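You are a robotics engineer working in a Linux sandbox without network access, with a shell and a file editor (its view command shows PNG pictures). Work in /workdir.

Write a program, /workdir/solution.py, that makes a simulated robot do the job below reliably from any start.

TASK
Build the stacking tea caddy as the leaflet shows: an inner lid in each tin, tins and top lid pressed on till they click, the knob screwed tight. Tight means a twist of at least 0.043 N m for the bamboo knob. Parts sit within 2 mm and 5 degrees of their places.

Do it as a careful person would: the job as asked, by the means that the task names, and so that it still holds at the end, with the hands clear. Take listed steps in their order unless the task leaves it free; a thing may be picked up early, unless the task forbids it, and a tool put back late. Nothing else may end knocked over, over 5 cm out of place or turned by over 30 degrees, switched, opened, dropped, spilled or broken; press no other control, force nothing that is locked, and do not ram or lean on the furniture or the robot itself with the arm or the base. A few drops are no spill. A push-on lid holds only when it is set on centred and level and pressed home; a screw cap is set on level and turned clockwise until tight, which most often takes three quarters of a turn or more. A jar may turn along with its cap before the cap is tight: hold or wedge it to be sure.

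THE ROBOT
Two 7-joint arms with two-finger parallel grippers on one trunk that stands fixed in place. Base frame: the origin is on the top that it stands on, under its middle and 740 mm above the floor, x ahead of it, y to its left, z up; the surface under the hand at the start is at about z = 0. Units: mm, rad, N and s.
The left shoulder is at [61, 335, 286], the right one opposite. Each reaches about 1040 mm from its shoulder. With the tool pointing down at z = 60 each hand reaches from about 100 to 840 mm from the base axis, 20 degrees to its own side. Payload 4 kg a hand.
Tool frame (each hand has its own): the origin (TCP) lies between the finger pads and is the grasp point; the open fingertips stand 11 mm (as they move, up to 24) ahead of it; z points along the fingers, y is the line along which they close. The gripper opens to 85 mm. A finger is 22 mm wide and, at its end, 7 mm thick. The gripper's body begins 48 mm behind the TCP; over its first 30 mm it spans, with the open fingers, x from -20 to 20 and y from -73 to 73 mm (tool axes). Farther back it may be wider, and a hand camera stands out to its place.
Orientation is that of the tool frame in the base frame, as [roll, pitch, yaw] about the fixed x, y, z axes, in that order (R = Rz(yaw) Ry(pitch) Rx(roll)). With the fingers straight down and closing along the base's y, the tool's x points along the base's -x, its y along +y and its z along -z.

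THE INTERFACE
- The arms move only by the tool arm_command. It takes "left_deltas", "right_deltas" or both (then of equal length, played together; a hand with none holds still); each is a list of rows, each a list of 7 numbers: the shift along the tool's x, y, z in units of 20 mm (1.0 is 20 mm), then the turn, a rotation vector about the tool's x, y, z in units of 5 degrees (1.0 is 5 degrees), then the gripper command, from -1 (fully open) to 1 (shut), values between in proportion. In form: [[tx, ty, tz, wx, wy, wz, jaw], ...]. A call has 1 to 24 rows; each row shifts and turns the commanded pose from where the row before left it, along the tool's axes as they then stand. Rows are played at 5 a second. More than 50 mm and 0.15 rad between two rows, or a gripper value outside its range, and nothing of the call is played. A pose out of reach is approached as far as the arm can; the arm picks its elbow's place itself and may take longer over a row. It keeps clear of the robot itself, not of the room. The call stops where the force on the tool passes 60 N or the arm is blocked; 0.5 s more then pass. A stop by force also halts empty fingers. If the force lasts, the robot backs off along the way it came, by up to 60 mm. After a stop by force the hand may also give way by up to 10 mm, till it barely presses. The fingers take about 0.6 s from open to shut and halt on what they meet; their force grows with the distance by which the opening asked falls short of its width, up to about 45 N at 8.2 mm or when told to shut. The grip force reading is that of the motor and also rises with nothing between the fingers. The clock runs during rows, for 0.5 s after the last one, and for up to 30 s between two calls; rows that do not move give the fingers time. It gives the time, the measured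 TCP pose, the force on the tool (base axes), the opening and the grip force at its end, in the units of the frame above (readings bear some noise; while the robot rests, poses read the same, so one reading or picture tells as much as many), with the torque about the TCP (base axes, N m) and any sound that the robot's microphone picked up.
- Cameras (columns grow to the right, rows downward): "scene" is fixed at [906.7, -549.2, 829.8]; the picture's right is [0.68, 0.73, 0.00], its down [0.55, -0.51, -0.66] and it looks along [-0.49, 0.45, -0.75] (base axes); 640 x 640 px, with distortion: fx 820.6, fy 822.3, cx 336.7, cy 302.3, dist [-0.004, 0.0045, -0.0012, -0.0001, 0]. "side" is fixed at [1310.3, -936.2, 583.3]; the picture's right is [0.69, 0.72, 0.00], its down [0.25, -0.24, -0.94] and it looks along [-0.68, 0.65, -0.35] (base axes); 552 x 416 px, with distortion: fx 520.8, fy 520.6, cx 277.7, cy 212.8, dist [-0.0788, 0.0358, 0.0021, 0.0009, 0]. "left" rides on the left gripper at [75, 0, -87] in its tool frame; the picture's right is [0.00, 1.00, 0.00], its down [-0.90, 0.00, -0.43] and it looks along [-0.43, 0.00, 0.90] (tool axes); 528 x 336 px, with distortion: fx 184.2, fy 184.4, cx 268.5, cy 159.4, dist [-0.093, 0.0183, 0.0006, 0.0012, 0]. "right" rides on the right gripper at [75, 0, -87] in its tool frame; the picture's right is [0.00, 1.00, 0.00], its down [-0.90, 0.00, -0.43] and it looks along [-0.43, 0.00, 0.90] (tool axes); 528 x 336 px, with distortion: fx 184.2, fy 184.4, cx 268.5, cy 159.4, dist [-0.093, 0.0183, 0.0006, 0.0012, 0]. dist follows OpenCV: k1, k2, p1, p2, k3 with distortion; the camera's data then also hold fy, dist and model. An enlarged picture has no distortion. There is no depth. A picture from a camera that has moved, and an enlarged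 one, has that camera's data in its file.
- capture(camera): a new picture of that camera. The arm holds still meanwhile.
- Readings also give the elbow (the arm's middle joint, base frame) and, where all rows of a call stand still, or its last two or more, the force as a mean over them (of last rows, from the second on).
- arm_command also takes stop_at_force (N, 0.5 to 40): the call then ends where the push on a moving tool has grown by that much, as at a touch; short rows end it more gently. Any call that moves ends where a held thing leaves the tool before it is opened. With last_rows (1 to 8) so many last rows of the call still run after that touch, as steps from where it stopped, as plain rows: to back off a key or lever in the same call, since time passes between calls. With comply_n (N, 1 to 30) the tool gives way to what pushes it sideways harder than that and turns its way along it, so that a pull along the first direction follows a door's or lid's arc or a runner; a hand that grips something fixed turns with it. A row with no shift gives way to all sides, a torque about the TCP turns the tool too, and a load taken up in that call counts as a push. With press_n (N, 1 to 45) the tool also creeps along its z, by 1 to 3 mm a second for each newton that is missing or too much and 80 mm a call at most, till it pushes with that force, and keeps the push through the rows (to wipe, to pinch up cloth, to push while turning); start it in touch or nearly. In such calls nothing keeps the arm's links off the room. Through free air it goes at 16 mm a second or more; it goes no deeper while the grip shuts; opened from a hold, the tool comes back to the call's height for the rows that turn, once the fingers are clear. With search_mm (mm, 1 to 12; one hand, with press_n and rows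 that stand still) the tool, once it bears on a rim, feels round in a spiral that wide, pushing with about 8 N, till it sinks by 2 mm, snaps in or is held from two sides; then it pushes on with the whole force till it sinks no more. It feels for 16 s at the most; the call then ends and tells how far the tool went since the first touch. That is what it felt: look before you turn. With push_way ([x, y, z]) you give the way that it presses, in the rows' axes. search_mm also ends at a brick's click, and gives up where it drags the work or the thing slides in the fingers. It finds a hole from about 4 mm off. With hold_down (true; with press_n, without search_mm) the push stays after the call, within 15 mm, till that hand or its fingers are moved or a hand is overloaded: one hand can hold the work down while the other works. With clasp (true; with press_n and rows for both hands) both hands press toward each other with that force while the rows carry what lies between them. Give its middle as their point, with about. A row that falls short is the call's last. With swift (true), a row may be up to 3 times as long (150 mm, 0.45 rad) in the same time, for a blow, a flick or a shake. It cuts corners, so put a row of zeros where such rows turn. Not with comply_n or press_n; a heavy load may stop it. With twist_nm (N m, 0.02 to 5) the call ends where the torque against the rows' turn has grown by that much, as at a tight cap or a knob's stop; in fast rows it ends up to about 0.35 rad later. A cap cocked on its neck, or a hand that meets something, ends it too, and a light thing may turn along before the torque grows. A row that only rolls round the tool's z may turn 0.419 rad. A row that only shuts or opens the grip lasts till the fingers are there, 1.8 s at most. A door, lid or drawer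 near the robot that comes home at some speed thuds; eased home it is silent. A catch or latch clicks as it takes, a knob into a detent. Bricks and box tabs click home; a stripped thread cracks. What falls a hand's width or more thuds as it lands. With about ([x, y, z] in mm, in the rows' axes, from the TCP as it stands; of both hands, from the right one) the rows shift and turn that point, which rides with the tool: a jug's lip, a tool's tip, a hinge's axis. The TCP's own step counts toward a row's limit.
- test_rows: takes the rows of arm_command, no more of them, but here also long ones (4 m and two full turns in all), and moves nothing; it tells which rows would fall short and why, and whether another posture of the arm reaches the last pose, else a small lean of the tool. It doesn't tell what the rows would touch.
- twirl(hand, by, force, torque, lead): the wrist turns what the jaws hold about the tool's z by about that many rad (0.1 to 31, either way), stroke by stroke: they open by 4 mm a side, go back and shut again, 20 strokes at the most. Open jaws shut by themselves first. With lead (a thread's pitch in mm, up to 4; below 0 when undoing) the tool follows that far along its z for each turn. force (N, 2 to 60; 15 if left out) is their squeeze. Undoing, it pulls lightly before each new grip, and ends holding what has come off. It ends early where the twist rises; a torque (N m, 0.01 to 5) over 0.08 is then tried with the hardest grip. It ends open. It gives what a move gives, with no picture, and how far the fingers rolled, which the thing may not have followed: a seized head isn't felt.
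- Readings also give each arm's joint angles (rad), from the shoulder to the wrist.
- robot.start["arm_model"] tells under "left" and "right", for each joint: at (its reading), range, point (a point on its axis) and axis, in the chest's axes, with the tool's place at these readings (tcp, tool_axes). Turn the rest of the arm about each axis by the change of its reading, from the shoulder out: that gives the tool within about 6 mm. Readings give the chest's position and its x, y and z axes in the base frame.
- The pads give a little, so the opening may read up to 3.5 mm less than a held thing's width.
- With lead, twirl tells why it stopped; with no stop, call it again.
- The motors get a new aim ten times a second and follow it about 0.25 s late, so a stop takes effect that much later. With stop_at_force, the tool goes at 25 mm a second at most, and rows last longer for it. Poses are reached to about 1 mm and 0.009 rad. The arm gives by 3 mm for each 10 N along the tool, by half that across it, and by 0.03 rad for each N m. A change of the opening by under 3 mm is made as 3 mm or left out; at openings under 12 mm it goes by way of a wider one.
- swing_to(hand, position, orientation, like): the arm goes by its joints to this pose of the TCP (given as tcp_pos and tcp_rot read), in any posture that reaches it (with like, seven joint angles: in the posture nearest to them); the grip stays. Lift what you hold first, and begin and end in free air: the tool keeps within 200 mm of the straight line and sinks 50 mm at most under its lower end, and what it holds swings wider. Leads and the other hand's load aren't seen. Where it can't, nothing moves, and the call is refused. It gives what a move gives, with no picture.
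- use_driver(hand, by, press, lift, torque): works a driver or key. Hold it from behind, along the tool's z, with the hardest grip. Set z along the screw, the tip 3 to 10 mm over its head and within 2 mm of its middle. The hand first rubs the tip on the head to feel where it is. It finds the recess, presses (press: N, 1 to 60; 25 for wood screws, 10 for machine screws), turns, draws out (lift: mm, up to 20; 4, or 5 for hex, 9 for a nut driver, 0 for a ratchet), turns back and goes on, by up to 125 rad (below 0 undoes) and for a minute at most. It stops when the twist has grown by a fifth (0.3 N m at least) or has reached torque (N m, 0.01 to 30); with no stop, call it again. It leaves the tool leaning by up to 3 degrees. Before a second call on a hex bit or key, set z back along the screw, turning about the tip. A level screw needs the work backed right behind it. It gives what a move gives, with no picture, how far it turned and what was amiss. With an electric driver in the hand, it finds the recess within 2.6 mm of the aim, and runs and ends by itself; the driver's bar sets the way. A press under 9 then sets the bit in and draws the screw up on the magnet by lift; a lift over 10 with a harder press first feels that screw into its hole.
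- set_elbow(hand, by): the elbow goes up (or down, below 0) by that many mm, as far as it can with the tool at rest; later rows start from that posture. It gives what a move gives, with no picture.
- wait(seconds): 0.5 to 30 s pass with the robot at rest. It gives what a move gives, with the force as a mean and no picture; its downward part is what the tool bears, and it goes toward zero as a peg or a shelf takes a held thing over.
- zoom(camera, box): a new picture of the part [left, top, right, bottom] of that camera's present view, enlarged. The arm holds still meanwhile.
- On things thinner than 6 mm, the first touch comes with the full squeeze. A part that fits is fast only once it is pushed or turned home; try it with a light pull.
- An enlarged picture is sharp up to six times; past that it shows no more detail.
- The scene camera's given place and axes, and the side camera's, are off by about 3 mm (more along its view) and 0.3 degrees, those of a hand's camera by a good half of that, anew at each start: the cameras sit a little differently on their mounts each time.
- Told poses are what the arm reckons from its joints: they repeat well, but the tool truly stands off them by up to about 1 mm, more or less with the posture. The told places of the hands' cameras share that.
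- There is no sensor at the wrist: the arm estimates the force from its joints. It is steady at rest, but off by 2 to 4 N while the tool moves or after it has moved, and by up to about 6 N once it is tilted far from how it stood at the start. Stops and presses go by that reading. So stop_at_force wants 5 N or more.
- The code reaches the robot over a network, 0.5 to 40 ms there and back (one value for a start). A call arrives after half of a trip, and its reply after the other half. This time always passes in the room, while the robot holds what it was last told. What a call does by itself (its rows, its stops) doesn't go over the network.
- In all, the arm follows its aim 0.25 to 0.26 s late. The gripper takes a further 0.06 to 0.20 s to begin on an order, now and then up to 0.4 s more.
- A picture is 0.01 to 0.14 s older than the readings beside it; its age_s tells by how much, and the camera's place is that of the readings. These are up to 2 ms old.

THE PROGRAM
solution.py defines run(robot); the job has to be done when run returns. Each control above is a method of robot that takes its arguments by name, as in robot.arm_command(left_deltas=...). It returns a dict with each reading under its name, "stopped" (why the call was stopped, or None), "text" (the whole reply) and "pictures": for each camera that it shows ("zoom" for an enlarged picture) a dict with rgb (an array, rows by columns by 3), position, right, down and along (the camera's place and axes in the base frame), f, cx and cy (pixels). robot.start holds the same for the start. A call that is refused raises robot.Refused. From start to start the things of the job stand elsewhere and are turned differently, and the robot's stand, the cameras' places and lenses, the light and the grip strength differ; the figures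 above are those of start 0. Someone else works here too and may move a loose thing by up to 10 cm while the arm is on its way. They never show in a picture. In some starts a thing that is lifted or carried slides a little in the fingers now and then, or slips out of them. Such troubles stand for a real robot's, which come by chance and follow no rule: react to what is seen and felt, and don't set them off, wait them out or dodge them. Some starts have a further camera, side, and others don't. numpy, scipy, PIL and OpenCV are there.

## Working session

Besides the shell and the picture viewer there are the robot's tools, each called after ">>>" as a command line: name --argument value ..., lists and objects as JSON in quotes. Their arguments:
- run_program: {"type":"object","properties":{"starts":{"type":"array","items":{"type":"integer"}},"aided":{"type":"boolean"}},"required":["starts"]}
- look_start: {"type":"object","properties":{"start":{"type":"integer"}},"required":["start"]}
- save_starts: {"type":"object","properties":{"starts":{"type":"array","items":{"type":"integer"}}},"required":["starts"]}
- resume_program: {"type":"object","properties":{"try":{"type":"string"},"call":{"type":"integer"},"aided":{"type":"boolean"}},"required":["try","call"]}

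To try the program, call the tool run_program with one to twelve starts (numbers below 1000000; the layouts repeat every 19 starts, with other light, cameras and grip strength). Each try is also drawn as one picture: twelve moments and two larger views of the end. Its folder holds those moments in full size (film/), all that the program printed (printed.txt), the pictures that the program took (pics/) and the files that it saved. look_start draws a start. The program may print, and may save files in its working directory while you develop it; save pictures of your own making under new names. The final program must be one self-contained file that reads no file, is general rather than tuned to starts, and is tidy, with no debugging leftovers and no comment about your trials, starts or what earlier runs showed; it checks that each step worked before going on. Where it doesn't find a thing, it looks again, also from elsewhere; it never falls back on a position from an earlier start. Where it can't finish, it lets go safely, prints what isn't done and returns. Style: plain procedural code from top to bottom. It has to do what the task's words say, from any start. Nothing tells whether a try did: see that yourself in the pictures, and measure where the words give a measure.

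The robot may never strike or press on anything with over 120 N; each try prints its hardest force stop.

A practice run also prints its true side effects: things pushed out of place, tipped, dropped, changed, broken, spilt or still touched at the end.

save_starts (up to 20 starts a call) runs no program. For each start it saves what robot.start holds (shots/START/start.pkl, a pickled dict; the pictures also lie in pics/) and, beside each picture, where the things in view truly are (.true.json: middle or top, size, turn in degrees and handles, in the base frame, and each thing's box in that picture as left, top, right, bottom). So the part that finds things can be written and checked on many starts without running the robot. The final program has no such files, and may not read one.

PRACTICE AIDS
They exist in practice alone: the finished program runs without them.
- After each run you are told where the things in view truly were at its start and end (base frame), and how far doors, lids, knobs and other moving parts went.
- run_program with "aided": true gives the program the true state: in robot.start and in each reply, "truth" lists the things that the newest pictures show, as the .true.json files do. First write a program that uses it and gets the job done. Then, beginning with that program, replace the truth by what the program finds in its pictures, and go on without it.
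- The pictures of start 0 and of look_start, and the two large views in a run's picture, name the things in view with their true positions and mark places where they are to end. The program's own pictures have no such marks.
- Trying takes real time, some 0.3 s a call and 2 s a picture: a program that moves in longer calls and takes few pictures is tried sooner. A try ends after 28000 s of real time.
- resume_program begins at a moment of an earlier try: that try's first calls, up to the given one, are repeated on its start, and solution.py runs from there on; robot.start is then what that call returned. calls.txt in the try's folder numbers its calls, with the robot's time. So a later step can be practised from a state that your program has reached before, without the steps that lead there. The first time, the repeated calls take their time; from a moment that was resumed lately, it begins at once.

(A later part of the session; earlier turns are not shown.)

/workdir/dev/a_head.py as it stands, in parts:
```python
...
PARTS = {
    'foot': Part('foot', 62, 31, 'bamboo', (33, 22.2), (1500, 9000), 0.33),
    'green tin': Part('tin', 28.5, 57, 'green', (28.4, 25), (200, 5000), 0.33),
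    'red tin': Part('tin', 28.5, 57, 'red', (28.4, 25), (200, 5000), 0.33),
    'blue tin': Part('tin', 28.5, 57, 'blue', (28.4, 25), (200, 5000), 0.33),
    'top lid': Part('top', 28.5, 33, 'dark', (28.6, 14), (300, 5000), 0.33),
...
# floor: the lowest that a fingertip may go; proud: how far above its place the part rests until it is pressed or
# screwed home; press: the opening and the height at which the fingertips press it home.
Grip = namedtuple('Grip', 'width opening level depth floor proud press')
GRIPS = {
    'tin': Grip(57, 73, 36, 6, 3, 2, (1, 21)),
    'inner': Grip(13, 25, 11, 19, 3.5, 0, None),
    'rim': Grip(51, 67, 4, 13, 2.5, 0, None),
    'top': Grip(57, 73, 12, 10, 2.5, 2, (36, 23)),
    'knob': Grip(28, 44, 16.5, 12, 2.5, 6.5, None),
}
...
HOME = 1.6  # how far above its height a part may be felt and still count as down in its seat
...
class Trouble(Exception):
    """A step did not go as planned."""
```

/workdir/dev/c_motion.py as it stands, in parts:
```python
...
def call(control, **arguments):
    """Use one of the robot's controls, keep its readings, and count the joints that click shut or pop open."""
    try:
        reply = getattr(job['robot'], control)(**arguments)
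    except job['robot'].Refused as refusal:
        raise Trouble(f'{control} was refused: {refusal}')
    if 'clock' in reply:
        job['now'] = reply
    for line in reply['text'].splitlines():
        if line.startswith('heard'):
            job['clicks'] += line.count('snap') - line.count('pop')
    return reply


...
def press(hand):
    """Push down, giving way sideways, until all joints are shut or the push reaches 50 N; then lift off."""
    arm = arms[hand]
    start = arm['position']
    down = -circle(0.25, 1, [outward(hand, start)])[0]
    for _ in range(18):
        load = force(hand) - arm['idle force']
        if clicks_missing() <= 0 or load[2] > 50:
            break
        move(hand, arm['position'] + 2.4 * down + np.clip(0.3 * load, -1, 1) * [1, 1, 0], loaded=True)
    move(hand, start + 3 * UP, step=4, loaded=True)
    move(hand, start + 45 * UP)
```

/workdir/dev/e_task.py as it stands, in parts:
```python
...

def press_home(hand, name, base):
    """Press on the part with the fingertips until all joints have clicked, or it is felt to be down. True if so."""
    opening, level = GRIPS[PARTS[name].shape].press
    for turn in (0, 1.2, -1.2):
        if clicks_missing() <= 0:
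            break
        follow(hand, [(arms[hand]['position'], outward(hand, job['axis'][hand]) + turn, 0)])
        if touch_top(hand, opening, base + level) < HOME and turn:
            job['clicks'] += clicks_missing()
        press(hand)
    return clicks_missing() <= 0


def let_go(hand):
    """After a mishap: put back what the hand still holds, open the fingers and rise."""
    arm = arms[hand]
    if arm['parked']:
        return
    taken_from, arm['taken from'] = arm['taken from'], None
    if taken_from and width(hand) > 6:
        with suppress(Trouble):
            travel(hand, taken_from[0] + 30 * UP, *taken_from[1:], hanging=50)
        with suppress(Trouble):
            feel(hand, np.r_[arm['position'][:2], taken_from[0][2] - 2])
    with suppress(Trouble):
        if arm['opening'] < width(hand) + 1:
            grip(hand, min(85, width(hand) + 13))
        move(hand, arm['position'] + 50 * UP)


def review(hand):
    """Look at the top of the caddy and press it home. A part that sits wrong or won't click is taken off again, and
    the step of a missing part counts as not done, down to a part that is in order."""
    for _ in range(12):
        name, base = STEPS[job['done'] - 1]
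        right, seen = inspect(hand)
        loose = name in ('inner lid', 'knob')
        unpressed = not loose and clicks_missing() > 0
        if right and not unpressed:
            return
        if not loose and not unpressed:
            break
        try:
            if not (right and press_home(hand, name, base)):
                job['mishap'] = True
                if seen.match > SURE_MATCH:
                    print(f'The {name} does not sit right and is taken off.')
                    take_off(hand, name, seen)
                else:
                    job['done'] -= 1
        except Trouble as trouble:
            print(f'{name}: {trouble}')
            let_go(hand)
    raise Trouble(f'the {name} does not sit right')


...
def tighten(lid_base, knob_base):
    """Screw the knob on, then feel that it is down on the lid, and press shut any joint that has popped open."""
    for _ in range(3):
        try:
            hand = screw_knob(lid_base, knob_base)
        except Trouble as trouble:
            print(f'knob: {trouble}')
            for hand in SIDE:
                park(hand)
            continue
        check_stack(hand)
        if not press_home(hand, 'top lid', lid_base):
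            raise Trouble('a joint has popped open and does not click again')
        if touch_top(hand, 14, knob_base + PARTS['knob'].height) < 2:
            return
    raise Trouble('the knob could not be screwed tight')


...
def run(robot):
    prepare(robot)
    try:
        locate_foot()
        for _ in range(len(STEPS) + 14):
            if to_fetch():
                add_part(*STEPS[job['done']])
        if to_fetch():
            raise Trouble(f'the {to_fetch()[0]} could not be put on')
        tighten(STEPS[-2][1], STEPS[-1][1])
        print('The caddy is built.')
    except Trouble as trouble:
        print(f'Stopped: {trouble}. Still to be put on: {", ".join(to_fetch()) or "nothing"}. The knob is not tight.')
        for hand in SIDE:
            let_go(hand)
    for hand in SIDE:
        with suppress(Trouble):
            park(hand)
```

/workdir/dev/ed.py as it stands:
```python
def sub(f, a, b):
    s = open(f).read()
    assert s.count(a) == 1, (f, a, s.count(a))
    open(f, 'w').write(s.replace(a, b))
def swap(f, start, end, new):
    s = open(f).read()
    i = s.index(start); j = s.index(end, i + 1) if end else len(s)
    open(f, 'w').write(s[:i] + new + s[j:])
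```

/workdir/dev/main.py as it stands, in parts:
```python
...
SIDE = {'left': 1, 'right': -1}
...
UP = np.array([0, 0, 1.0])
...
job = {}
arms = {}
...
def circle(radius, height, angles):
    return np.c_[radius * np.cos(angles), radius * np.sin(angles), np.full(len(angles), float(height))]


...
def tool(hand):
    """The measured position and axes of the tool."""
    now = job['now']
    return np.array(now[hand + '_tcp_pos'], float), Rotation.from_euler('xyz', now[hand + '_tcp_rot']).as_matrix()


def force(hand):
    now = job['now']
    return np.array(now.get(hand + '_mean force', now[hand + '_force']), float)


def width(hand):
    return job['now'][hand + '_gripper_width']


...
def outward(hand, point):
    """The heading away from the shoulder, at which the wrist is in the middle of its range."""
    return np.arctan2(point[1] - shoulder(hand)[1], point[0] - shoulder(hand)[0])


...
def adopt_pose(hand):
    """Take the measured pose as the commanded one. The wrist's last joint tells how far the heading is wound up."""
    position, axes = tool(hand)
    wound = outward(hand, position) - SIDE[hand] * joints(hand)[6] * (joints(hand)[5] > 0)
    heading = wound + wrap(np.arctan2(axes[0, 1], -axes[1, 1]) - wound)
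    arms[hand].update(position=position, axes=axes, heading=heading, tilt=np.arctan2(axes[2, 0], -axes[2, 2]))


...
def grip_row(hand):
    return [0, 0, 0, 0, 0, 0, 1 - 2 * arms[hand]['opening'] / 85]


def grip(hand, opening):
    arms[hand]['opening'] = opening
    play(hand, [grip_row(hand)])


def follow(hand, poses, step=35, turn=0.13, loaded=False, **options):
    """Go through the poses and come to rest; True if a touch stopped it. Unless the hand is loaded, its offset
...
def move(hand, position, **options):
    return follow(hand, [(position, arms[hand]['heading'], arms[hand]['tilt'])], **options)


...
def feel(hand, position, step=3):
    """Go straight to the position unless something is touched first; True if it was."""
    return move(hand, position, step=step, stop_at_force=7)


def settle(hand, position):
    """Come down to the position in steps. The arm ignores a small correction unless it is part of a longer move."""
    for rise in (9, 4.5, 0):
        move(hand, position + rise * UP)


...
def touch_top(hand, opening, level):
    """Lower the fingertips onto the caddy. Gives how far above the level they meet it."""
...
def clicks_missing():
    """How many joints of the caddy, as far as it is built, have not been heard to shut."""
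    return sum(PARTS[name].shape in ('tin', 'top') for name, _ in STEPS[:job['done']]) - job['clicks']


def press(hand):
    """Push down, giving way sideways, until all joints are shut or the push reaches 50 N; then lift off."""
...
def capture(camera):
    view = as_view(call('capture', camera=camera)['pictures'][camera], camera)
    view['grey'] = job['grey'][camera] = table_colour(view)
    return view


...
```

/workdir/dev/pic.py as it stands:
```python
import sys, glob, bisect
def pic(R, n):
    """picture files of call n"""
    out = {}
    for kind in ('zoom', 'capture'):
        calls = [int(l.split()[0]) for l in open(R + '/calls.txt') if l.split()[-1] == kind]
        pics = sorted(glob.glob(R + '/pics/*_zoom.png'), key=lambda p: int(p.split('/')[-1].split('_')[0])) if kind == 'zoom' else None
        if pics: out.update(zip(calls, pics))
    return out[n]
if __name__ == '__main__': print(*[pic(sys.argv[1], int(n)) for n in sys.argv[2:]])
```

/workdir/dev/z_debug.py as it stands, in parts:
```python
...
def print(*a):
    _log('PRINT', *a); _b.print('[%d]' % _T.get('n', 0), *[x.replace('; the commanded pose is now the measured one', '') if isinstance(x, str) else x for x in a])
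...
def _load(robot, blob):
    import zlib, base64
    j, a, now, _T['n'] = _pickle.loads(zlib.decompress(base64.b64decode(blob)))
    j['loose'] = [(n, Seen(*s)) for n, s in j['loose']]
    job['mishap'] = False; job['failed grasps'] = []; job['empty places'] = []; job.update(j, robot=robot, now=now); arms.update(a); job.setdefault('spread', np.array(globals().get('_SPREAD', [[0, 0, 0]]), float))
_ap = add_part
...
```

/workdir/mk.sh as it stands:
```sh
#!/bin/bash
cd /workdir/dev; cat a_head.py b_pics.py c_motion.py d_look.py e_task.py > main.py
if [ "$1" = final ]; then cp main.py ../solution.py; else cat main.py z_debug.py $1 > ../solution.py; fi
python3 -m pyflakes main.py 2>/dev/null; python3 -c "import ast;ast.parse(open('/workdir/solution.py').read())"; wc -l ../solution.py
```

```bash
cd /workdir; cat runs/091_start6020/log.txt | cut -c1-130; cat > dev/x24.py <<'E'
def run(robot):
    s = robot.start
    _b.print(s['text'][:200].replace('\n', ' | '), [l for l in s['text'].splitlines() if l.startswith('heard')], s['left_tcp_pos'], s['left_tcp_rot'], s['left_force'], s['left_gripper_width'])
    r = robot.capture(camera='scene'); r2 = robot.capture(camera='side')
    _b.print([(t['name'][:5], t['centre'], t['tilt']) for t in r['truth'] if 'lid' not in t['name'] or 'top' in t['name']])
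    cv2.imwrite('s.png', r['pictures']['scene']['rgb'][:, :, ::-1])
E
./mk.sh x24.py
```

```text
[1 419]    F [ 0.9 -0.1  1. ] tcp [427.1  51.  254.6] w 73.5 []
[2 420]    F [ 1.1 -0.2  0.8] tcp [427.1  51.  254.6] w 35.5 []
[3 421]    F [1.2 0.  1.1] tcp [427.1  51.4 232.5] w 35.5 []
[4 422]    F [ 1.6 -0.9  1.4] tcp [427.1  50.9 228.8] w 35.5 []
[5 424]    F [ 2.8 -0.3  2.1] tcp [427.   51.  223.5] w 35.5 []
[6 426]    F [0.7 1.2 2.4] tcp [427.4  50.8 213.5] w 35.5 []
[6 426]   feel True [ 0.4 -0.3  5.9] F [0.7 1.2 2.4]
[6 426]   TOUCH 36 189 proud 1.9
[7 427]    F [1.4 0.9 5.7] tcp [426.7  50.9 213.2] w 35.5 []
[8 428]    F [ 1.3  0.2 10.2] tcp [426.4  51.4 213.1] w 35.9 []
[9 429]    F [ 2.7 -0.6 14.6] tcp [425.9  51.6 213. ] w 35.9 []
[10 430]    F [ 2.7 -0.1 18.6] tcp [425.8  51.4 212.8] w 36.5 []
[11 431]    F [ 4.1 -0.9 20.8] tcp [425.4  51.6 212.5] w 36.9 []
[12 432]   !! heard: snap
[12 432]    F [ 4.  -1.2 26.3] tcp [426.   51.1 211.6] w 37.2 ['heard: snap']
[13 434]    F [ 1.8 -1.6  0.7] tcp [427.2  51.  215.9] w 35.5 []
[14 436]    F [ 1.8 -0.9  2.3] tcp [426.8  50.9 258.7] w 35.5 []
[14 436]   press steps 6 clicks 4 z 258.7 w 35.5
[14 436] PRINT True 4
1383 ../solution.py
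```

>>> resume_program --try "runs/089_start6020" --call 250 --aided true

```text
start 6020: the program ran to its end; ended at 432 s after 2 calls; force stops 0; side effects: caddy lid is still touched; picture: runs/092_start6020/film.png
truly, at the start (base frame, mm): inner lid middle [413.0, -79.0, 8.0], turned 68.0 degrees; inner lid middle [619.0, -29.0, 8.0], turned 63.0 degrees; inner lid middle [407.0, 210.0, 8.0], turned -35.0 degrees; green stacking tin middle [196.0, 213.0, 29.0], turned -156.0 degrees; red stacking tin middle [591.0, 162.0, 29.0], turned 31.0 degrees; blue stacking tin middle [773.0, 109.0, 29.0], turned 25.0 degrees; top lid middle [297.0, -54.0, 17.0], turned -14.0 degrees; bamboo knob middle [248.0, 40.0, 13.0], turned -86.0 degrees; leaflet middle [511.0, -240.0, 133.0], turned 176.0 degrees; bamboo caddy foot middle [430.0, 50.0, 19.0], turned -180.0 degrees
truly, at the end (base frame, mm): green stacking tin middle [429.0, 51.0, 51.0], turned -160.0 degrees; red stacking tin middle [429.0, 51.0, 99.0], turned 16.0 degrees; blue stacking tin middle [428.0, 51.0, 147.0], turned 6.0 degrees; top lid middle [428.0, 51.0, 183.0], turned 7.0 degrees; bamboo knob middle [248.0, 40.0, 13.0], turned -86.0 degrees; bamboo caddy foot middle [429.0, 51.0, 19.0], turned -179.0 degrees; leaflet middle [511.0, -240.0, 133.0], turned 176.0 degrees
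clock: 432.4 | left_tcp_pos: [425.5, 51.0, 211.6] | left_tcp_rot: [-3.138, -0.017, -0.648] | left_force: [3.4, -1.3, 26.2] | left_mean force: [3.51, -1.23, 26.53] | left_wrist_torque: [0.09, -0.05, 0.27] | left_g ['heard: snap, pop, pop'] [425.5, 51.0, 211.6] [-3.138, -0.017, -0.648] [3.4, -1.3, 26.2] 36.9
[('green', [429.0, 51.0, 51.0], 0), ('red s', [429.0, 51.0, 99.0], 0), ('blue ', [428.0, 51.0, 147.0], 0), ('top l', [428.0, 51.0, 183.0], 0), ('bambo', [248.0, 40.0, 13.0], 0), ('bambo', [429.0, 51.0, 19.0], 0), ('leafl', [511.0, -240.0, 133.0], 0)]
```

>>> resume_program --try "runs/089_start6020" --call 262 --aided true

```text
start 6020: the program ran to its end; ended at 450 s after 2 calls; force stops 0; side effects: caddy lid is still touched; picture: runs/093_start6020/film.png
truly, at the start (base frame, mm): inner lid middle [413.0, -79.0, 8.0], turned 68.0 degrees; inner lid middle [619.0, -29.0, 8.0], turned 63.0 degrees; inner lid middle [407.0, 210.0, 8.0], turned -35.0 degrees; green stacking tin middle [196.0, 213.0, 29.0], turned -156.0 degrees; red stacking tin middle [591.0, 162.0, 29.0], turned 31.0 degrees; blue stacking tin middle [773.0, 109.0, 29.0], turned 25.0 degrees; top lid middle [297.0, -54.0, 17.0], turned -14.0 degrees; bamboo knob middle [248.0, 40.0, 13.0], turned -86.0 degrees; leaflet middle [511.0, -240.0, 133.0], turned 176.0 degrees; bamboo caddy foot middle [430.0, 50.0, 19.0], turned -180.0 degrees
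truly, at the end (base frame, mm): green stacking tin middle [428.0, 51.0, 52.0], turned -160.0 degrees; red stacking tin middle [427.0, 52.0, 100.0], turned 16.0 degrees; blue stacking tin middle [425.0, 53.0, 148.0], turned 5.0 degrees; top lid middle [425.0, 53.0, 184.0], turned 7.0 degrees; bamboo knob middle [248.0, 40.0, 13.0], turned -86.0 degrees; bamboo caddy foot middle [429.0, 51.0, 19.0], turned -179.0 degrees; leaflet middle [511.0, -240.0, 133.0], turned 176.0 degrees
clock: 450.2 | left_tcp_pos: [421.9, 54.8, 175.5] | left_tcp_rot: [-3.14, -0.009, -0.651] | left_force: [0.7, -1.4, 13.5] | left_mean force: [0.96, -1.45, 13.55] | left_wrist_torque: [0.12, -0.1, 0.34] | left_gri [] [421.9, 54.8, 175.5] [-3.14, -0.009, -0.651] [0.7, -1.4, 13.5] 78.1
[('green', [428.0, 51.0, 52.0], 2), ('red s', [427.0, 52.0, 100.0], 2), ('blue ', [425.0, 53.0, 148.0], 2), ('top l', [425.0, 53.0, 184.0], 2), ('bambo', [248.0, 40.0, 13.0], 0), ('bambo', [429.0, 51.0, 19.0], 0), ('leafl', [511.0, -240.0, 133.0], 0)]
```

>>> resume_program --try "runs/089_start6020" --call 302 --aided true

```text
start 6020: the program ran to its end; ended at 506 s after 2 calls; force stops 0; side effects: caddy lid is still touched; picture: runs/094_start6020/film.png
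truly, at the start (base frame, mm): inner lid middle [413.0, -79.0, 8.0], turned 68.0 degrees; inner lid middle [619.0, -29.0, 8.0], turned 63.0 degrees; inner lid middle [407.0, 210.0, 8.0], turned -35.0 degrees; green stacking tin middle [196.0, 213.0, 29.0], turned -156.0 degrees; red stacking tin middle [591.0, 162.0, 29.0], turned 31.0 degrees; blue stacking tin middle [773.0, 109.0, 29.0], turned 25.0 degrees; top lid middle [297.0, -54.0, 17.0], turned -14.0 degrees; bamboo knob middle [248.0, 40.0, 13.0], turned -86.0 degrees; leaflet middle [511.0, -240.0, 133.0], turned 176.0 degrees; bamboo caddy foot middle [430.0, 50.0, 19.0], turned -180.0 degrees
truly, at the end (base frame, mm): green stacking tin middle [429.0, 50.0, 51.0], turned -159.0 degrees; red stacking tin middle [429.0, 50.0, 99.0], turned 17.0 degrees; blue stacking tin middle [428.0, 50.0, 147.0], turned 6.0 degrees; top lid middle [428.0, 50.0, 183.0], turned 8.0 degrees; bamboo knob middle [248.0, 40.0, 13.0], turned -86.0 degrees; bamboo caddy foot middle [429.0, 50.0, 19.0], turned -179.0 degrees; leaflet middle [511.0, -240.0, 133.0], turned 176.0 degrees
clock: 505.6 | left_tcp_pos: [425.1, 51.2, 211.3] | left_tcp_rot: [-3.124, -0.005, -1.852] | left_force: [2.9, -0.3, 43.1] | left_mean force: [2.8, -0.26, 43.15] | left_wrist_torque: [-0.02, 0.29, 0.47] | left_gr [] [425.1, 51.2, 211.3] [-3.124, -0.005, -1.852] [2.9, -0.3, 43.1] 35.9
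[('green', [429.0, 50.0, 51.0], 0), ('red s', [429.0, 50.0, 99.0], 0), ('blue ', [428.0, 50.0, 147.0], 0), ('top l', [428.0, 50.0, 183.0], 0), ('bambo', [248.0, 40.0, 13.0], 0), ('bambo', [429.0, 50.0, 19.0], 0), ('leafl', [511.0, -240.0, 133.0], 0)]
```

```bash
cd /workdir; for r in 045_start17 053_start1001 064_start2019 076_start2025 078_start3024 079_start4008; do echo "== $r"; grep -E "pop" -B3 -A5 runs/$r/log.txt | grep -v PRINT | cut -c1-110 | head -24; done; grep -h "press steps" runs/0{76,78,79,87}_*/log.txt | awk '{print ($7==4?"top":"tin"), $5, ($7==4? int($11):"")}' | sort | uniq -c | awk '{printf "%s | ", $0}' | tr -s ' '
```

```text
== 045_start17
[148 223] GRASP blue tin right [298.4  47.9  42. ] turn 0 tilt 0
[153 232]   ODD [('inner lid', 136, 15), ('inner lid', 89, 15), ('green stacking tin', 60, 15), ('red stacking
[153 232]   held blue tin m 0.47 moved [ 0.3  1.  21.3] pitch -0.3 w 56.0 err [0.8 0.4 0.2] tilt 1
[157 237]   !! heard: pop
[157 237]   feel True [-0.4 -0.1 19. ] F [0.  1.2 1. ]
[159 238]   ODD [('blue stacking tin', 190, 2)]
[159 238]   held blue tin m 0.48 moved [-0.1  0.1  0. ] pitch -1.0 w 56.0 err [ 0.1  0.2 -1.6] tilt 2
[163 244]   feel True [ 0.6  0.5 12.6] F [-0.4 -0.9  0.3]
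[165 245]   held blue tin m 0.46 moved [-0.5  0.2 -0. ] pitch 0.5 w 56.0 err [-0.4 -0.1 -2. ] tilt 2
== 053_start1001
[144 233]   stack right blue tin m 0.69 [468.2 -51.4  -1. ] tilt 0.6 err [-0.7 -0.2 -0.5] tilt 0 J [-0.8  0.5 
[150 241]   feel True [ 0.1 -0.4  6.2] F [-0.7  0.2  4.6]
[150 241]   TOUCH 1 139 proud 2.2
[157 249]   !! heard: snap, pop
[158 250]   !! heard: snap
[160 254]   press steps 8 clicks 3 z 210.3 w 0.0
[163 256]   stack right blue tin m 0.67 [468.5 -51.6  -0.3] tilt 0.5 err [-0.4 -0.5 -0.8] tilt 0 J [-0.8  0.4 
[165 260]   see inner lid m 0.67 [617.5  33.9   8.2] tilt 0.0 err [-0.5 -0.1  0.2] tilt 0
[165 260] GRASP inner lid right [617.5  33.9  30. ] turn 0 tilt 0
== 064_start2019
[202 332]   feel True [0.4 0.7 6.1] F [-0.9  0.   1.5]
[202 332]   TOUCH 1 91 proud 2.1
[217 349]   !! heard: snap
[218 352]   !! heard: pop
[219 353]   press steps 15 clicks 1 z 161.3 w 0.0
[222 361]   swing right [-0.157, -0.009, 0.607, 1.6, 0.007, 1.546, 0.005]
[223 363] END twists 0 clicks 1 cpu 22
== 076_start2025
[242 450]   stack right top lid m 0.63 [468.9 -50.1  -0.2] tilt 0.5  J [-0.6  0.3  1.3]
[248 458]   feel True [1.  0.3 5.9] F [-0.9 -0.7  2. ]
[248 458]   TOUCH 36 189 proud 1.9
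[253 463]   !! heard: snap, pop
[254 465]   !! heard: snap
[255 466]   !! stopped in row 7 (right hand): the held thing left the tool; the commanded pose is now the meas
[257 469]   press steps 7 clicks 4 z 258.8 w 36.0
[260 471]   stack right top lid m 0.61 [469.5 -50.4  -0.6] tilt 0.4  J [-0.6  0.3  1.3]
[262 475]   see knob m 0.54 [ 630.4 -211.    12.5] tilt 0.0 
== 078_start3024
[259 469]   stack right top lid m 0.58 [518.8 -50.9  -0.7] tilt 0.4  J [-0.8  0.5  1.4]
[265 477]   feel True [0.1 0.3 5.8] F [-1.7 -2.5  0.2]
[265 477]   TOUCH 36 189 proud 1.8
[271 484]   !! heard: snap, pop
[272 485]   !! heard: snap
[274 488]   press steps 7 clicks 4 z 258.2 w 35.9
[277 491]   stack right top lid m 0.58 [518.7 -50.8  -1.4] tilt 0.5  J [-0.7  0.5  1.4]
[279 494]   see knob m 0.45 [749.4 -95.   12.5] tilt 0.0 
[279 494] GRASP knob right [747.4 -95.7  28.3] turn 0 tilt 10 
== 079_start4008
[150 258]   stack right blue tin m 0.67 [469.8 -51.1  -0.1] tilt 0.3  J [-1.1  0.7  1.4]
[156 265]   feel True [0.  0.2 6.6] F [-1.5 -0.1  2. ]
[156 265]   TOUCH 1 139 proud 2.6
[165 275]   !! heard: snap, pop
[166 276]   !! heard: snap
[168 280]   press steps 10 clicks 3 z 210.9 w 0.0
[171 283]   stack right blue tin m 0.67 [469.4 -50.9  -0.4] tilt 0.2  J [-1.1  0.7  1.4]
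[173 287]   see inner lid m 0.71 [221.1  39.9   8.2] tilt 0.0 
[173 287] GRASP inner lid right [221.1  39.9  30. ] turn 0 tilt 0 
 5 tin 10 | 4 tin 4 | 25 tin 5 | 33 tin 6 | 20 tin 7 | 28 tin 8 | 20 tin 9 | 4 top 4 35 | 9 top 4 36 | 3 top 5 35 | 4 top 5 36 | 7 top 6 35 | 7 top 6 36 | 2 top 7 35 | 5 top 7 36 | 3 top 8 36 | 
```

```bash
cd /workdir; cat > dev/x25.py <<'E'
_c2 = call
def call(control, **a):
    r = _c2(control, **a)
    if control == 'arm_command':
        T = job['robot'].capture(camera='scene').get('truth', []) if _TRUTH else []
        _b.print('F', force('left'), 'tcp', tool('left')[0], 'w', width('left'), [l[7:] for l in r['text'].splitlines() if l.startswith('heard')], *['%s%d,%d,%d/%d' % (t['name'][0], *t['centre'], t['tilt']) for t in T if t['name'][:3] in ('gre', 'top')])
    return r
def _setup(robot, clicks, opening):
    job.update(robot=robot, now=robot.start, done=8, clicks=clicks, mishap=False, loose=[], axis={h: np.array([427.5, 51.0, 0]) for h in SIDE}, grey={}, cameras={})
    job.update({'failed grasps': [], 'empty places': []})
    for hand in SIDE:
        arms[hand] = {'opening': opening, 'parked': hand == 'right', 'mount error': np.zeros(3), 'taken from': None}
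        adopt_pose(hand)
_TRUTH = True
E
cat dev/x25.py > dev/x26.py; cat >> dev/x26.py <<'E'
def run(robot):
    _setup(robot, 2, 36)
    arm = arms['left']; arm['idle force'] = np.array([2.8, -0.3, 2.1])
    down = -circle(0.25, 1, [outward('left', arm['position'])])[0]
    arm['position'] = np.array([427.3, 51, 213.5]) + 6 * 2.4 * down
    for _ in range(8):
        load = force('left') - arm['idle force']
        if clicks_missing() <= 0 or load[2] > 50: break
        move('left', arm['position'] + 2.4 * down + np.clip(0.3 * load, -1, 1) * [1, 1, 0], loaded=True)
E
./mk.sh x26.py
```

```text
1400 ../solution.py
```

>>> resume_program --try "runs/089_start6020" --call 250 --aided true

```text
start 6020: the program ran to its end; ended at 444 s after 16 calls; force stops 0; side effects: caddy lid is still touched; picture: runs/095_start6020/film.png
truly, at the start (base frame, mm): inner lid middle [413.0, -79.0, 8.0], turned 68.0 degrees; inner lid middle [619.0, -29.0, 8.0], turned 63.0 degrees; inner lid middle [407.0, 210.0, 8.0], turned -35.0 degrees; green stacking tin middle [196.0, 213.0, 29.0], turned -156.0 degrees; red stacking tin middle [591.0, 162.0, 29.0], turned 31.0 degrees; blue stacking tin middle [773.0, 109.0, 29.0], turned 25.0 degrees; top lid middle [297.0, -54.0, 17.0], turned -14.0 degrees; bamboo knob middle [248.0, 40.0, 13.0], turned -86.0 degrees; leaflet middle [511.0, -240.0, 133.0], turned 176.0 degrees; bamboo caddy foot middle [430.0, 50.0, 19.0], turned -180.0 degrees
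truly, at the end (base frame, mm): green stacking tin middle [429.0, 51.0, 51.0], turned -160.0 degrees; red stacking tin middle [429.0, 50.0, 99.0], turned 16.0 degrees; blue stacking tin middle [429.0, 51.0, 147.0], turned 6.0 degrees; top lid middle [429.0, 51.0, 183.0], turned 7.0 degrees; bamboo knob middle [248.0, 40.0, 13.0], turned -86.0 degrees; bamboo caddy foot middle [429.0, 51.0, 19.0], turned -179.0 degrees; leaflet middle [511.0, -240.0, 133.0], turned 176.0 degrees
F [ 4.1 -1.5 28.6] tcp [425.1  50.6 211.1] w 38.4 ['snap'] g429,51,51/0 t428,51,183/0
F [ 3.7 -1.5 33.5] tcp [425.5  50.  211.5] w 35.9 [] g429,51,51/0 t429,51,183/0
F [ 3.7 -0.5 39. ] tcp [425.3  50.  210.8] w 36.9 [] g429,51,51/0 t429,51,183/0
F [ 6.1 -1.4 42.2] tcp [425.1  49.9 211. ] w 35.5 [] g429,51,51/0 t429,51,183/0
F [ 3.4 -0.6 42.5] tcp [425.2  50.1 209.9] w 38.0 [] g429,51,51/0 t429,51,183/0
F [ 3.4  0.5 48.1] tcp [425.2  50.1 209.6] w 38.8 [] g429,51,51/0 t429,51,183/0
F [ 3.9  0.3 51.1] tcp [425.1  50.1 209.5] w 39.1 [] g429,51,51/0 t429,51,183/0
F [ 3.4  0.9 54.9] tcp [425.2  50.1 209.2] w 39.5 [] g429,51,51/0 t429,51,183/0
```

```bash
cd /workdir; cat dev/x25.py > dev/x27.py; cat >> dev/x27.py <<'E'
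def T(tag):
    t = job['robot'].capture(camera='scene').get('truth', [])
    _b.print(tag, 'clicks', job['clicks'], *['%s%d,%d,%d/%d' % (t['name'][:2], *t['centre'], t['tilt']) for t in t if t['name'][:3] in ('gre', 'top', 'red', 'blu') or 'foot' in t['name']])
call = _c2
def run(robot):
    _setup(robot, 2, 36)
    h = 'left'; arm = arms[h]; arm['idle force'] = np.array([2.8, -0.3, 2.1])
    down = -circle(0.25, 1, [outward('left', arm['position'])])[0]
    arm['position'] = np.array([427.3, 51, 213.5]) + 6 * 2.4 * down
    for _ in range(3): move(h, arm['position'] + 2.4 * down, loaded=True)
    T('pressed')
    move(h, np.array([427.3, 51, 216.5]), step=4, loaded=True); move(h, np.array([427.3, 51, 258])); T('lifted')
    _b.print('touch', touch_top(h, 36, 189)); T('touch'); press(h); T('second')
    if clicks_missing() <= 0: return
    _b.print('touch', touch_top(h, 14, 189)); press(h); T('narrow')
    if clicks_missing() <= 0: return
    grip(h, 73); settle(h, job['axis'][h] + UP * 188); grip(h, 0); T('gripped')
    for dz in (3, 3, 3):
        move(h, arm['position'] + dz * UP, loaded=True); T('up'); _b.print(force(h))
    feel(h, arm['position'] - 12 * UP); T('down'); grip(h, 73); move(h, arm['position'] + 60 * UP); T('free')
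    _b.print('touch', touch_top(h, 36, 189)); press(h); T('after lift')
E
./mk.sh x27.py
```

```text
1412 ../solution.py
```

>>> resume_program --try "runs/089_start6020" --call 250 --aided true

```text
start 6020: the program ran to its end; ended at 536 s after 92 calls; force stops 0; side effects: none; picture: runs/096_start6020/film.png
truly, at the start (base frame, mm): inner lid middle [413.0, -79.0, 8.0], turned 68.0 degrees; inner lid middle [619.0, -29.0, 8.0], turned 63.0 degrees; inner lid middle [407.0, 210.0, 8.0], turned -35.0 degrees; green stacking tin middle [196.0, 213.0, 29.0], turned -156.0 degrees; red stacking tin middle [591.0, 162.0, 29.0], turned 31.0 degrees; blue stacking tin middle [773.0, 109.0, 29.0], turned 25.0 degrees; top lid middle [297.0, -54.0, 17.0], turned -14.0 degrees; bamboo knob middle [248.0, 40.0, 13.0], turned -86.0 degrees; leaflet middle [511.0, -240.0, 133.0], turned 176.0 degrees; bamboo caddy foot middle [430.0, 50.0, 19.0], turned -180.0 degrees
truly, at the end (base frame, mm): green stacking tin middle [429.0, 50.0, 51.0], turned -160.0 degrees; red stacking tin middle [429.0, 50.0, 99.0], turned 16.0 degrees; blue stacking tin middle [429.0, 50.0, 147.0], turned 5.0 degrees; top lid middle [429.0, 50.0, 183.0], turned 7.0 degrees; bamboo knob middle [248.0, 40.0, 13.0], turned -86.0 degrees; bamboo caddy foot middle [429.0, 50.0, 19.0], turned -179.0 degrees; leaflet middle [511.0, -240.0, 133.0], turned 176.0 degrees
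pressed clicks 3 gr429,51,51/0 re429,51,99/0 bl428,51,147/0 to428,51,183/0 ba429,51,19/0
lifted clicks 3 gr429,50,51/0 re429,50,99/0 bl429,50,147/0 to429,50,183/0 ba429,51,19/0
touch 0.7926457156950164
touch clicks 3 gr429,50,51/0 re429,50,99/0 bl429,50,147/0 to429,50,183/0 ba429,51,19/0
second clicks 3 gr429,50,51/0 re429,50,99/0 bl429,50,147/0 to429,50,183/0 ba429,50,19/0
touch 0.8195052647120065
narrow clicks 3 gr429,50,51/0 re429,50,99/0 bl429,50,147/0 to429,50,183/0 ba429,50,19/0
gripped clicks 3 gr429,50,51/0 re429,51,99/0 bl429,51,147/0 to429,51,183/0 ba429,50,19/0
up clicks 3 gr429,50,53/0 re429,50,101/0 bl429,51,149/0 to429,51,185/0 ba429,50,19/0
[ 0.9 -0.8  1.1]
up clicks 3 gr429,50,56/0 re429,50,104/0 bl429,51,152/0 to429,51,188/0 ba429,50,19/0
[ 1.5 -0.8  0.6]
up clicks 3 gr429,51,59/0 re429,51,107/0 bl429,51,155/0 to429,51,191/0 ba429,50,19/0
[ 2.3  0.1 -0.7]
down clicks 3 gr429,50,52/0 re429,50,100/0 bl429,50,148/0 to429,50,184/0 ba429,50,19/0
free clicks 3 gr429,50,52/0 re429,50,100/0 bl429,50,148/0 to429,50,184/0 ba429,50,19/0
touch 2.0926457156949994
after lift clicks 3 gr429,50,51/0 re429,50,99/0 bl429,50,147/0 to429,50,183/0 ba429,50,19/0
```

```bash
cd /workdir; cat dev/x25.py > dev/x28.py; cat >> dev/x28.py <<'E'
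def T(tag):
    t = job['robot'].capture(camera='scene').get('truth', [])
    _b.print(tag, 'clicks', job['clicks'], 'F', force('left'), *['%s%d,%d,%d/%d' % (t['name'][:2], *t['centre'], t['tilt']) for t in t if t['name'][:3] in ('gre', 'top') or 'foot' in t['name']])
    return clicks_missing() <= 0
call = _c2
def run(robot):
    _setup(robot, 2, 36)
    h = 'left'; arm = arms[h]; arm['idle force'] = np.array([2.8, -0.3, 2.1])
    down = -circle(0.25, 1, [outward('left', arm['position'])])[0]
    arm['position'] = np.array([427.3, 51, 213.5]) + 6 * 2.4 * down
    for _ in range(2): move(h, arm['position'] + 2.4 * down, loaded=True)
    move(h, np.array([427.3, 51, 216.5]), step=4, loaded=True); move(h, np.array([427.3, 51, 258])); T('lifted')
    grip(h, 73); settle(h, job['axis'][h] + UP * 188); grip(h, 0); T('gripped')
    p = arm['position']
    move(h, p + 35 * UP, step=4, loaded=True); T('up')
    move(h, p + 12 * UP, step=4, loaded=True); feel(h, p - 3 * UP); T('down')
    for i in range(12):
        move(h, arm['position'] + 2.4 * down, loaded=True)
        if clicks_missing() <= 0 or force(h)[2] > 48: break
    if T('pushed in grip %d' % i): return
    for a in (0.15, -0.3, 0.15):
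        follow(h, [(arm['position'], arm['heading'] + a, 0)], loaded=True)
    if T('twisted'): return
    move(h, p + 1 * UP, step=4, loaded=True); grip(h, 73); move(h, p + 60 * UP); T('free')
    _b.print('touch', touch_top(h, 1, 199)); press(h)
    if T('stud'): return
    touch_top(h, 14, 189)
    call('arm_command', left_deltas=[grip_row(h)] * 24, press_n=45); 
    if T('press_n'): return
E
./mk.sh x28.py
```

```text
1420 ../solution.py
```

>>> resume_program --try "runs/089_start6020" --call 250 --aided true

```text
start 6020: the program ran to its end; ended at 513 s after 66 calls; force stops 0; side effects: caddy lid is still touched; picture: runs/097_start6020/film.png
truly, at the start (base frame, mm): inner lid middle [413.0, -79.0, 8.0], turned 68.0 degrees; inner lid middle [619.0, -29.0, 8.0], turned 63.0 degrees; inner lid middle [407.0, 210.0, 8.0], turned -35.0 degrees; green stacking tin middle [196.0, 213.0, 29.0], turned -156.0 degrees; red stacking tin middle [591.0, 162.0, 29.0], turned 31.0 degrees; blue stacking tin middle [773.0, 109.0, 29.0], turned 25.0 degrees; top lid middle [297.0, -54.0, 17.0], turned -14.0 degrees; bamboo knob middle [248.0, 40.0, 13.0], turned -86.0 degrees; leaflet middle [511.0, -240.0, 133.0], turned 176.0 degrees; bamboo caddy foot middle [430.0, 50.0, 19.0], turned -180.0 degrees
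truly, at the end (base frame, mm): green stacking tin middle [429.0, 49.0, 51.0], turned -163.0 degrees; red stacking tin middle [429.0, 49.0, 99.0], turned 13.0 degrees; blue stacking tin middle [429.0, 49.0, 147.0], turned 5.0 degrees; top lid middle [429.0, 49.0, 183.0], turned 8.0 degrees; bamboo knob middle [248.0, 40.0, 13.0], turned -86.0 degrees; bamboo caddy foot middle [429.0, 49.0, 19.0], turned -180.0 degrees; leaflet middle [511.0, -240.0, 133.0], turned 176.0 degrees
lifted clicks 3 F [ 1.4 -0.6  1.7] gr429,50,51/0 to429,50,183/0 ba429,51,19/0
gripped clicks 3 F [2.5 0.6 1. ] gr429,50,51/0 to429,50,183/0 ba429,51,19/0
up clicks 3 F [ 2.1 -0.2 -0.8] gr429,50,85/0 to429,50,217/0 ba429,51,19/0
down clicks 3 F [ 1.2 -0.4  2.9] gr429,51,52/0 to429,51,184/0 ba429,51,19/0
pushed in grip 11 clicks 3 F [ 2.   1.4 45.2] gr429,50,51/0 to428,50,183/0 ba429,51,19/0
twisted clicks 3 F [ 2.6  1.2 42.9] gr428,50,51/0 to428,50,183/0 ba429,50,19/0
[29] heard: pop
free clicks 2 F [ 2.5 -1.1  2.6] gr428,50,51/0 to429,50,184/0 ba429,50,19/0
touch 1.2001251567120335
stud clicks 3 F [ 1.9 -1.6  2.1] gr428,50,51/0 to428,50,183/0 ba429,50,19/0
press_n clicks 3 F [-3.9  6.2 41.7] gr429,49,51/0 to429,49,183/0 ba429,49,19/0
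```

```bash
cd /workdir/dev; python3 - <<'E'
from ed import *
sub('a_head.py', """# screwed home; press: the opening and the height at which the fingertips press it home.""",
 """# screwed home; press: the opening and the height at which the fingertips press it home (for the knob, its lid).""")
sub('a_head.py', "2.5, 2, (36, 23)),", "2.5, 2, (13, 23)),")
sub('a_head.py', "2.5, 6.5, None),", "2.5, 6.5, (36, 0)),")
sub('c_motion.py', """            job['clicks'] += line.count('snap') - line.count('pop')
""", """            job['clicks'] += line.count('snap') - line.count('pop')
            job['popped'] = job['popped'] or 'pop' in line
""")
sub('c_motion.py', '''    """Push down, giving way sideways, until all joints are shut or the push reaches 50 N; then lift off."""''',
 '''    """Push down, giving way sideways, until all joints are shut, the push reaches 50 N or the fingers slide off."""''')
sub('c_motion.py', "load[2] > 50:", "load[2] > 50 or tool(hand)[0][2] < start[2] - 8:")
swap('e_task.py', 'def press_home', 'def let_go', '''def press_home(hand, name, base):
    """Press on the part with the fingertips until all joints have clicked, or it is felt to be down. True if so.
    A joint lower down that has popped open and stays silent is noted, and the work goes on."""
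    opening, level = GRIPS[PARTS[name].shape].press
    for turn in (0, 1.2, -1.2):
        if clicks_missing() <= 0:
            break
        follow(hand, [(arms[hand]['position'], outward(hand, job['axis'][hand]) + turn, 0)])
        if touch_top(hand, opening, base + level) < HOME and turn and not job['popped']:
            job['clicks'] += clicks_missing()
        press(hand)
    if job['popped'] and clicks_missing() > 0:
        job['clicks'] += clicks_missing()
        job['open joint'] = True
    job['popped'] = False
    return clicks_missing() <= 0


''')
sub('e_task.py', """    the step of a missing part counts as not done, down to a part that is in order.\"\"\"""",
 """    the step of a missing part counts as not done, down to a part that is in order. After a pop, a tin or the top
    lid stays on: it would bring the parts under it along.\"\"\"""")
sub('e_task.py', "        if not loose and not unpressed:\n", "        if not loose and (not unpressed or job['popped'] and not right):\n")
sub('e_task.py', """        if not press_home(hand, 'top lid', lid_base):
            raise Trouble('a joint has popped open and does not click again')
""", """        press_home(hand, 'knob', knob_base)
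""")
sub('e_task.py', """    job.update({'failed grasps': [], 'empty places': []})
""", """    job.update({'failed grasps': [], 'empty places': [], 'popped': False, 'open joint': False})
""")
sub('e_task.py', """        print('The caddy is built.')
""", """        print('Not done: a joint popped open and did not click again.' if job['open joint'] else 'The caddy is built.')
""")
sub('z_debug.py', "job['empty places'] = [];", "job['empty places'] = []; job['popped'] = job['open joint'] = False;")
E
cd ..; R=runs/089_start6007; awk '$1>=36 && $1<=125 {printf "%s:%s@%d ", $1, substr($4,1,2), $2}' $R/calls.txt; Z=$(awk '$NF=="zoom" && $1>=38 && $1<125 {print $1}' $R/calls.txt); python3 dev/mont.py dev/o.png 6 0.45 $(python3 dev/pic.py $R $Z) $(ls $R/pics/*_scene.png | sed -n 3,4p); echo $Z
```

```text
36:ar@82 37:zo@82 38:ar@85 39:zo@85 40:ar@88 41:ar@90 42:ar@92 43:ar@94 44:ar@96 45:ar@99 46:ar@100 47:ar@101 48:ar@104 49:ar@105 50:zo@105 51:ar@107 52:zo@107 53:ar@111 54:zo@111 55:ar@113 56:zo@113 57:ar@116 58:ar@120 59:ca@120 60:zo@124 61:ar@130 62:ar@133 63:zo@133 64:ar@138 65:ar@139 66:zo@139 67:ar@142 68:se@143 69:ar@144 70:ar@147 71:ar@148 72:ar@153 73:ar@156 74:ar@157 75:ar@160 76:ar@161 77:ar@163 78:ar@166 79:zo@166 80:ar@168 81:ca@168 82:zo@170 83:ar@175 84:ar@179 85:ar@183 86:ar@187 87:zo@187 88:ar@192 89:zo@192 90:ar@195 91:ar@197 92:ar@199 93:ar@203 94:ar@207 95:ar@209 96:ar@211 97:ar@212 98:ar@217 99:ar@219 100:zo@219 101:ar@221 102:zo@221 103:ar@224 104:zo@225 105:ar@227 106:zo@227 107:ar@230 108:ar@235 109:ca@235 110:zo@238 111:ar@244 112:ar@247 113:zo@247 114:ar@253 115:ar@254 116:zo@254 117:ar@257 118:ar@259 119:ar@261 120:ar@265 121:se@268 122:ar@269 123:ar@272 124:ar@274 125:ar@275 39 50 52 54 56 60 63 66 79 82 87 89 100 102 104 106 110 113 116
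```

View /workdir/dev/o.png

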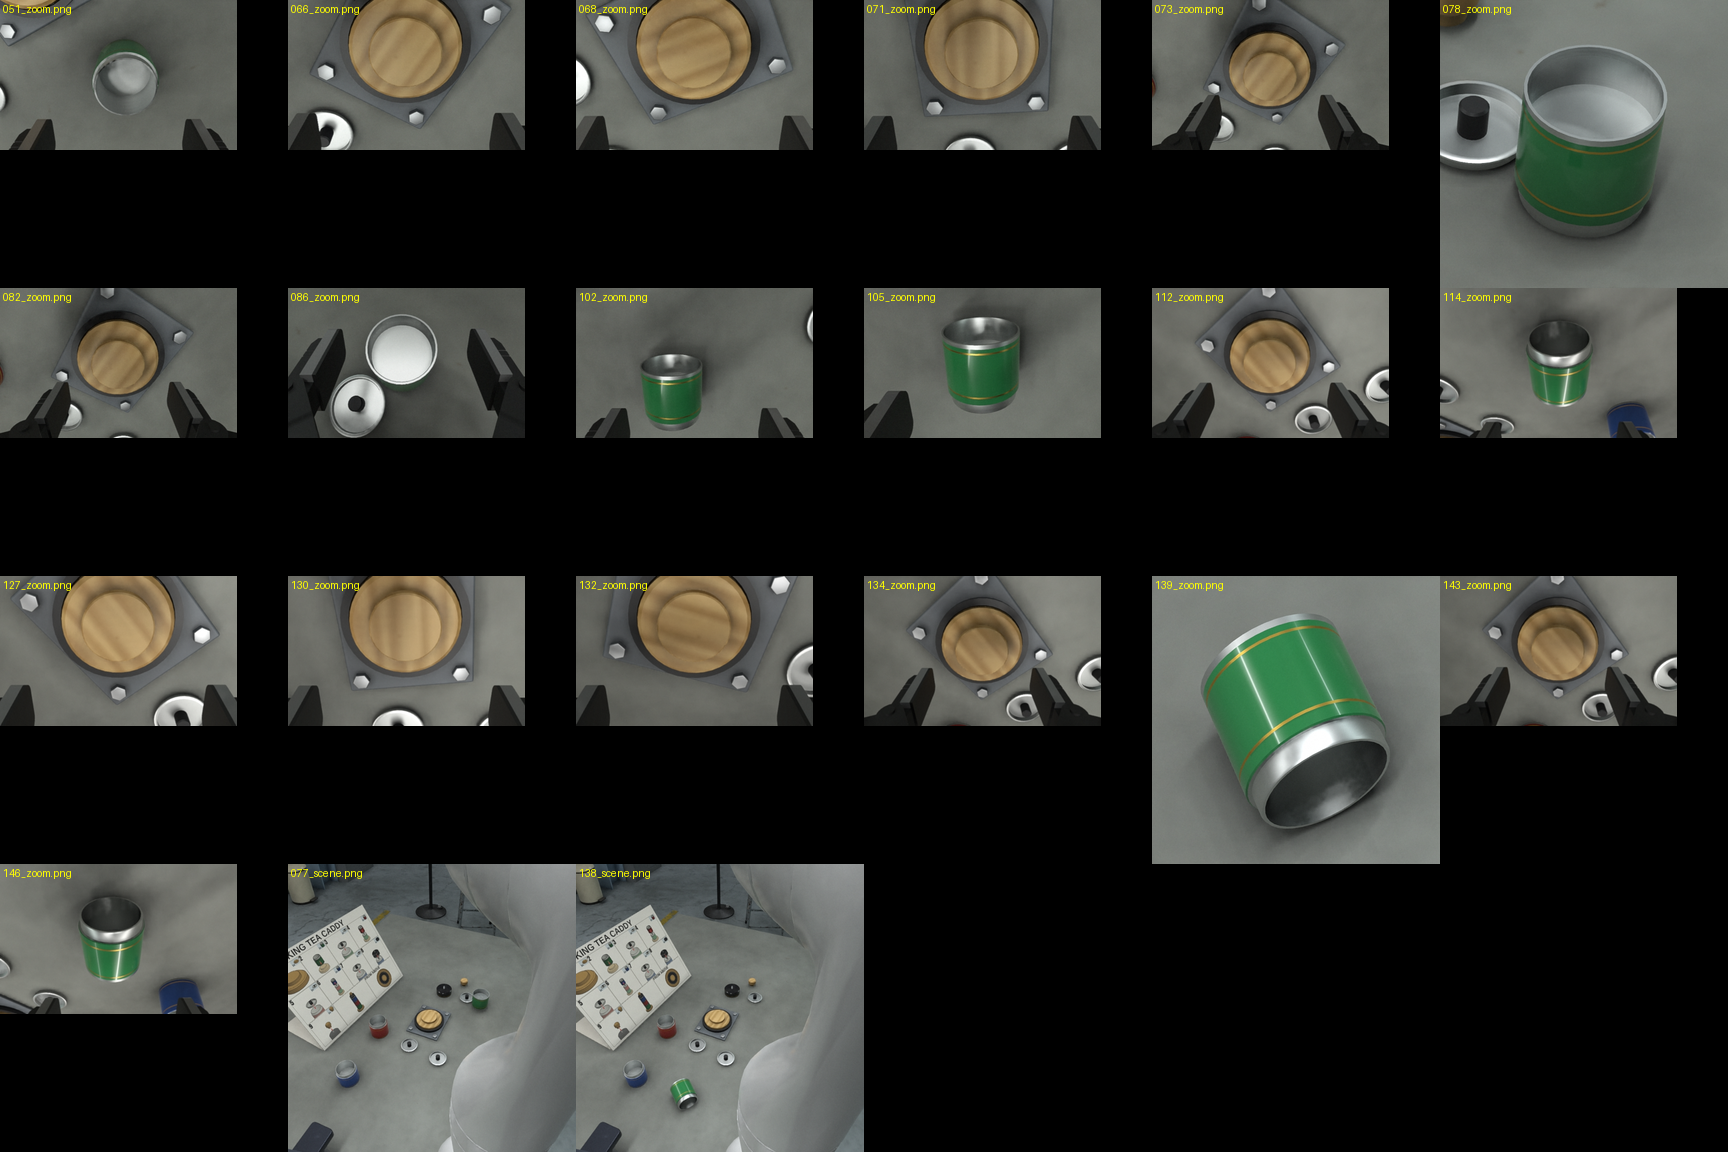

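```bash
cd /workdir; ./mk.sh final; wc -l solution.py; awk 'length>120' solution.py | head; python3 -m py_compile solution.py && echo ok; python3 -m pyflakes solution.py 2>/dev/null | head
```

```text
1279 ../solution.py
1279 solution.py
ok
```

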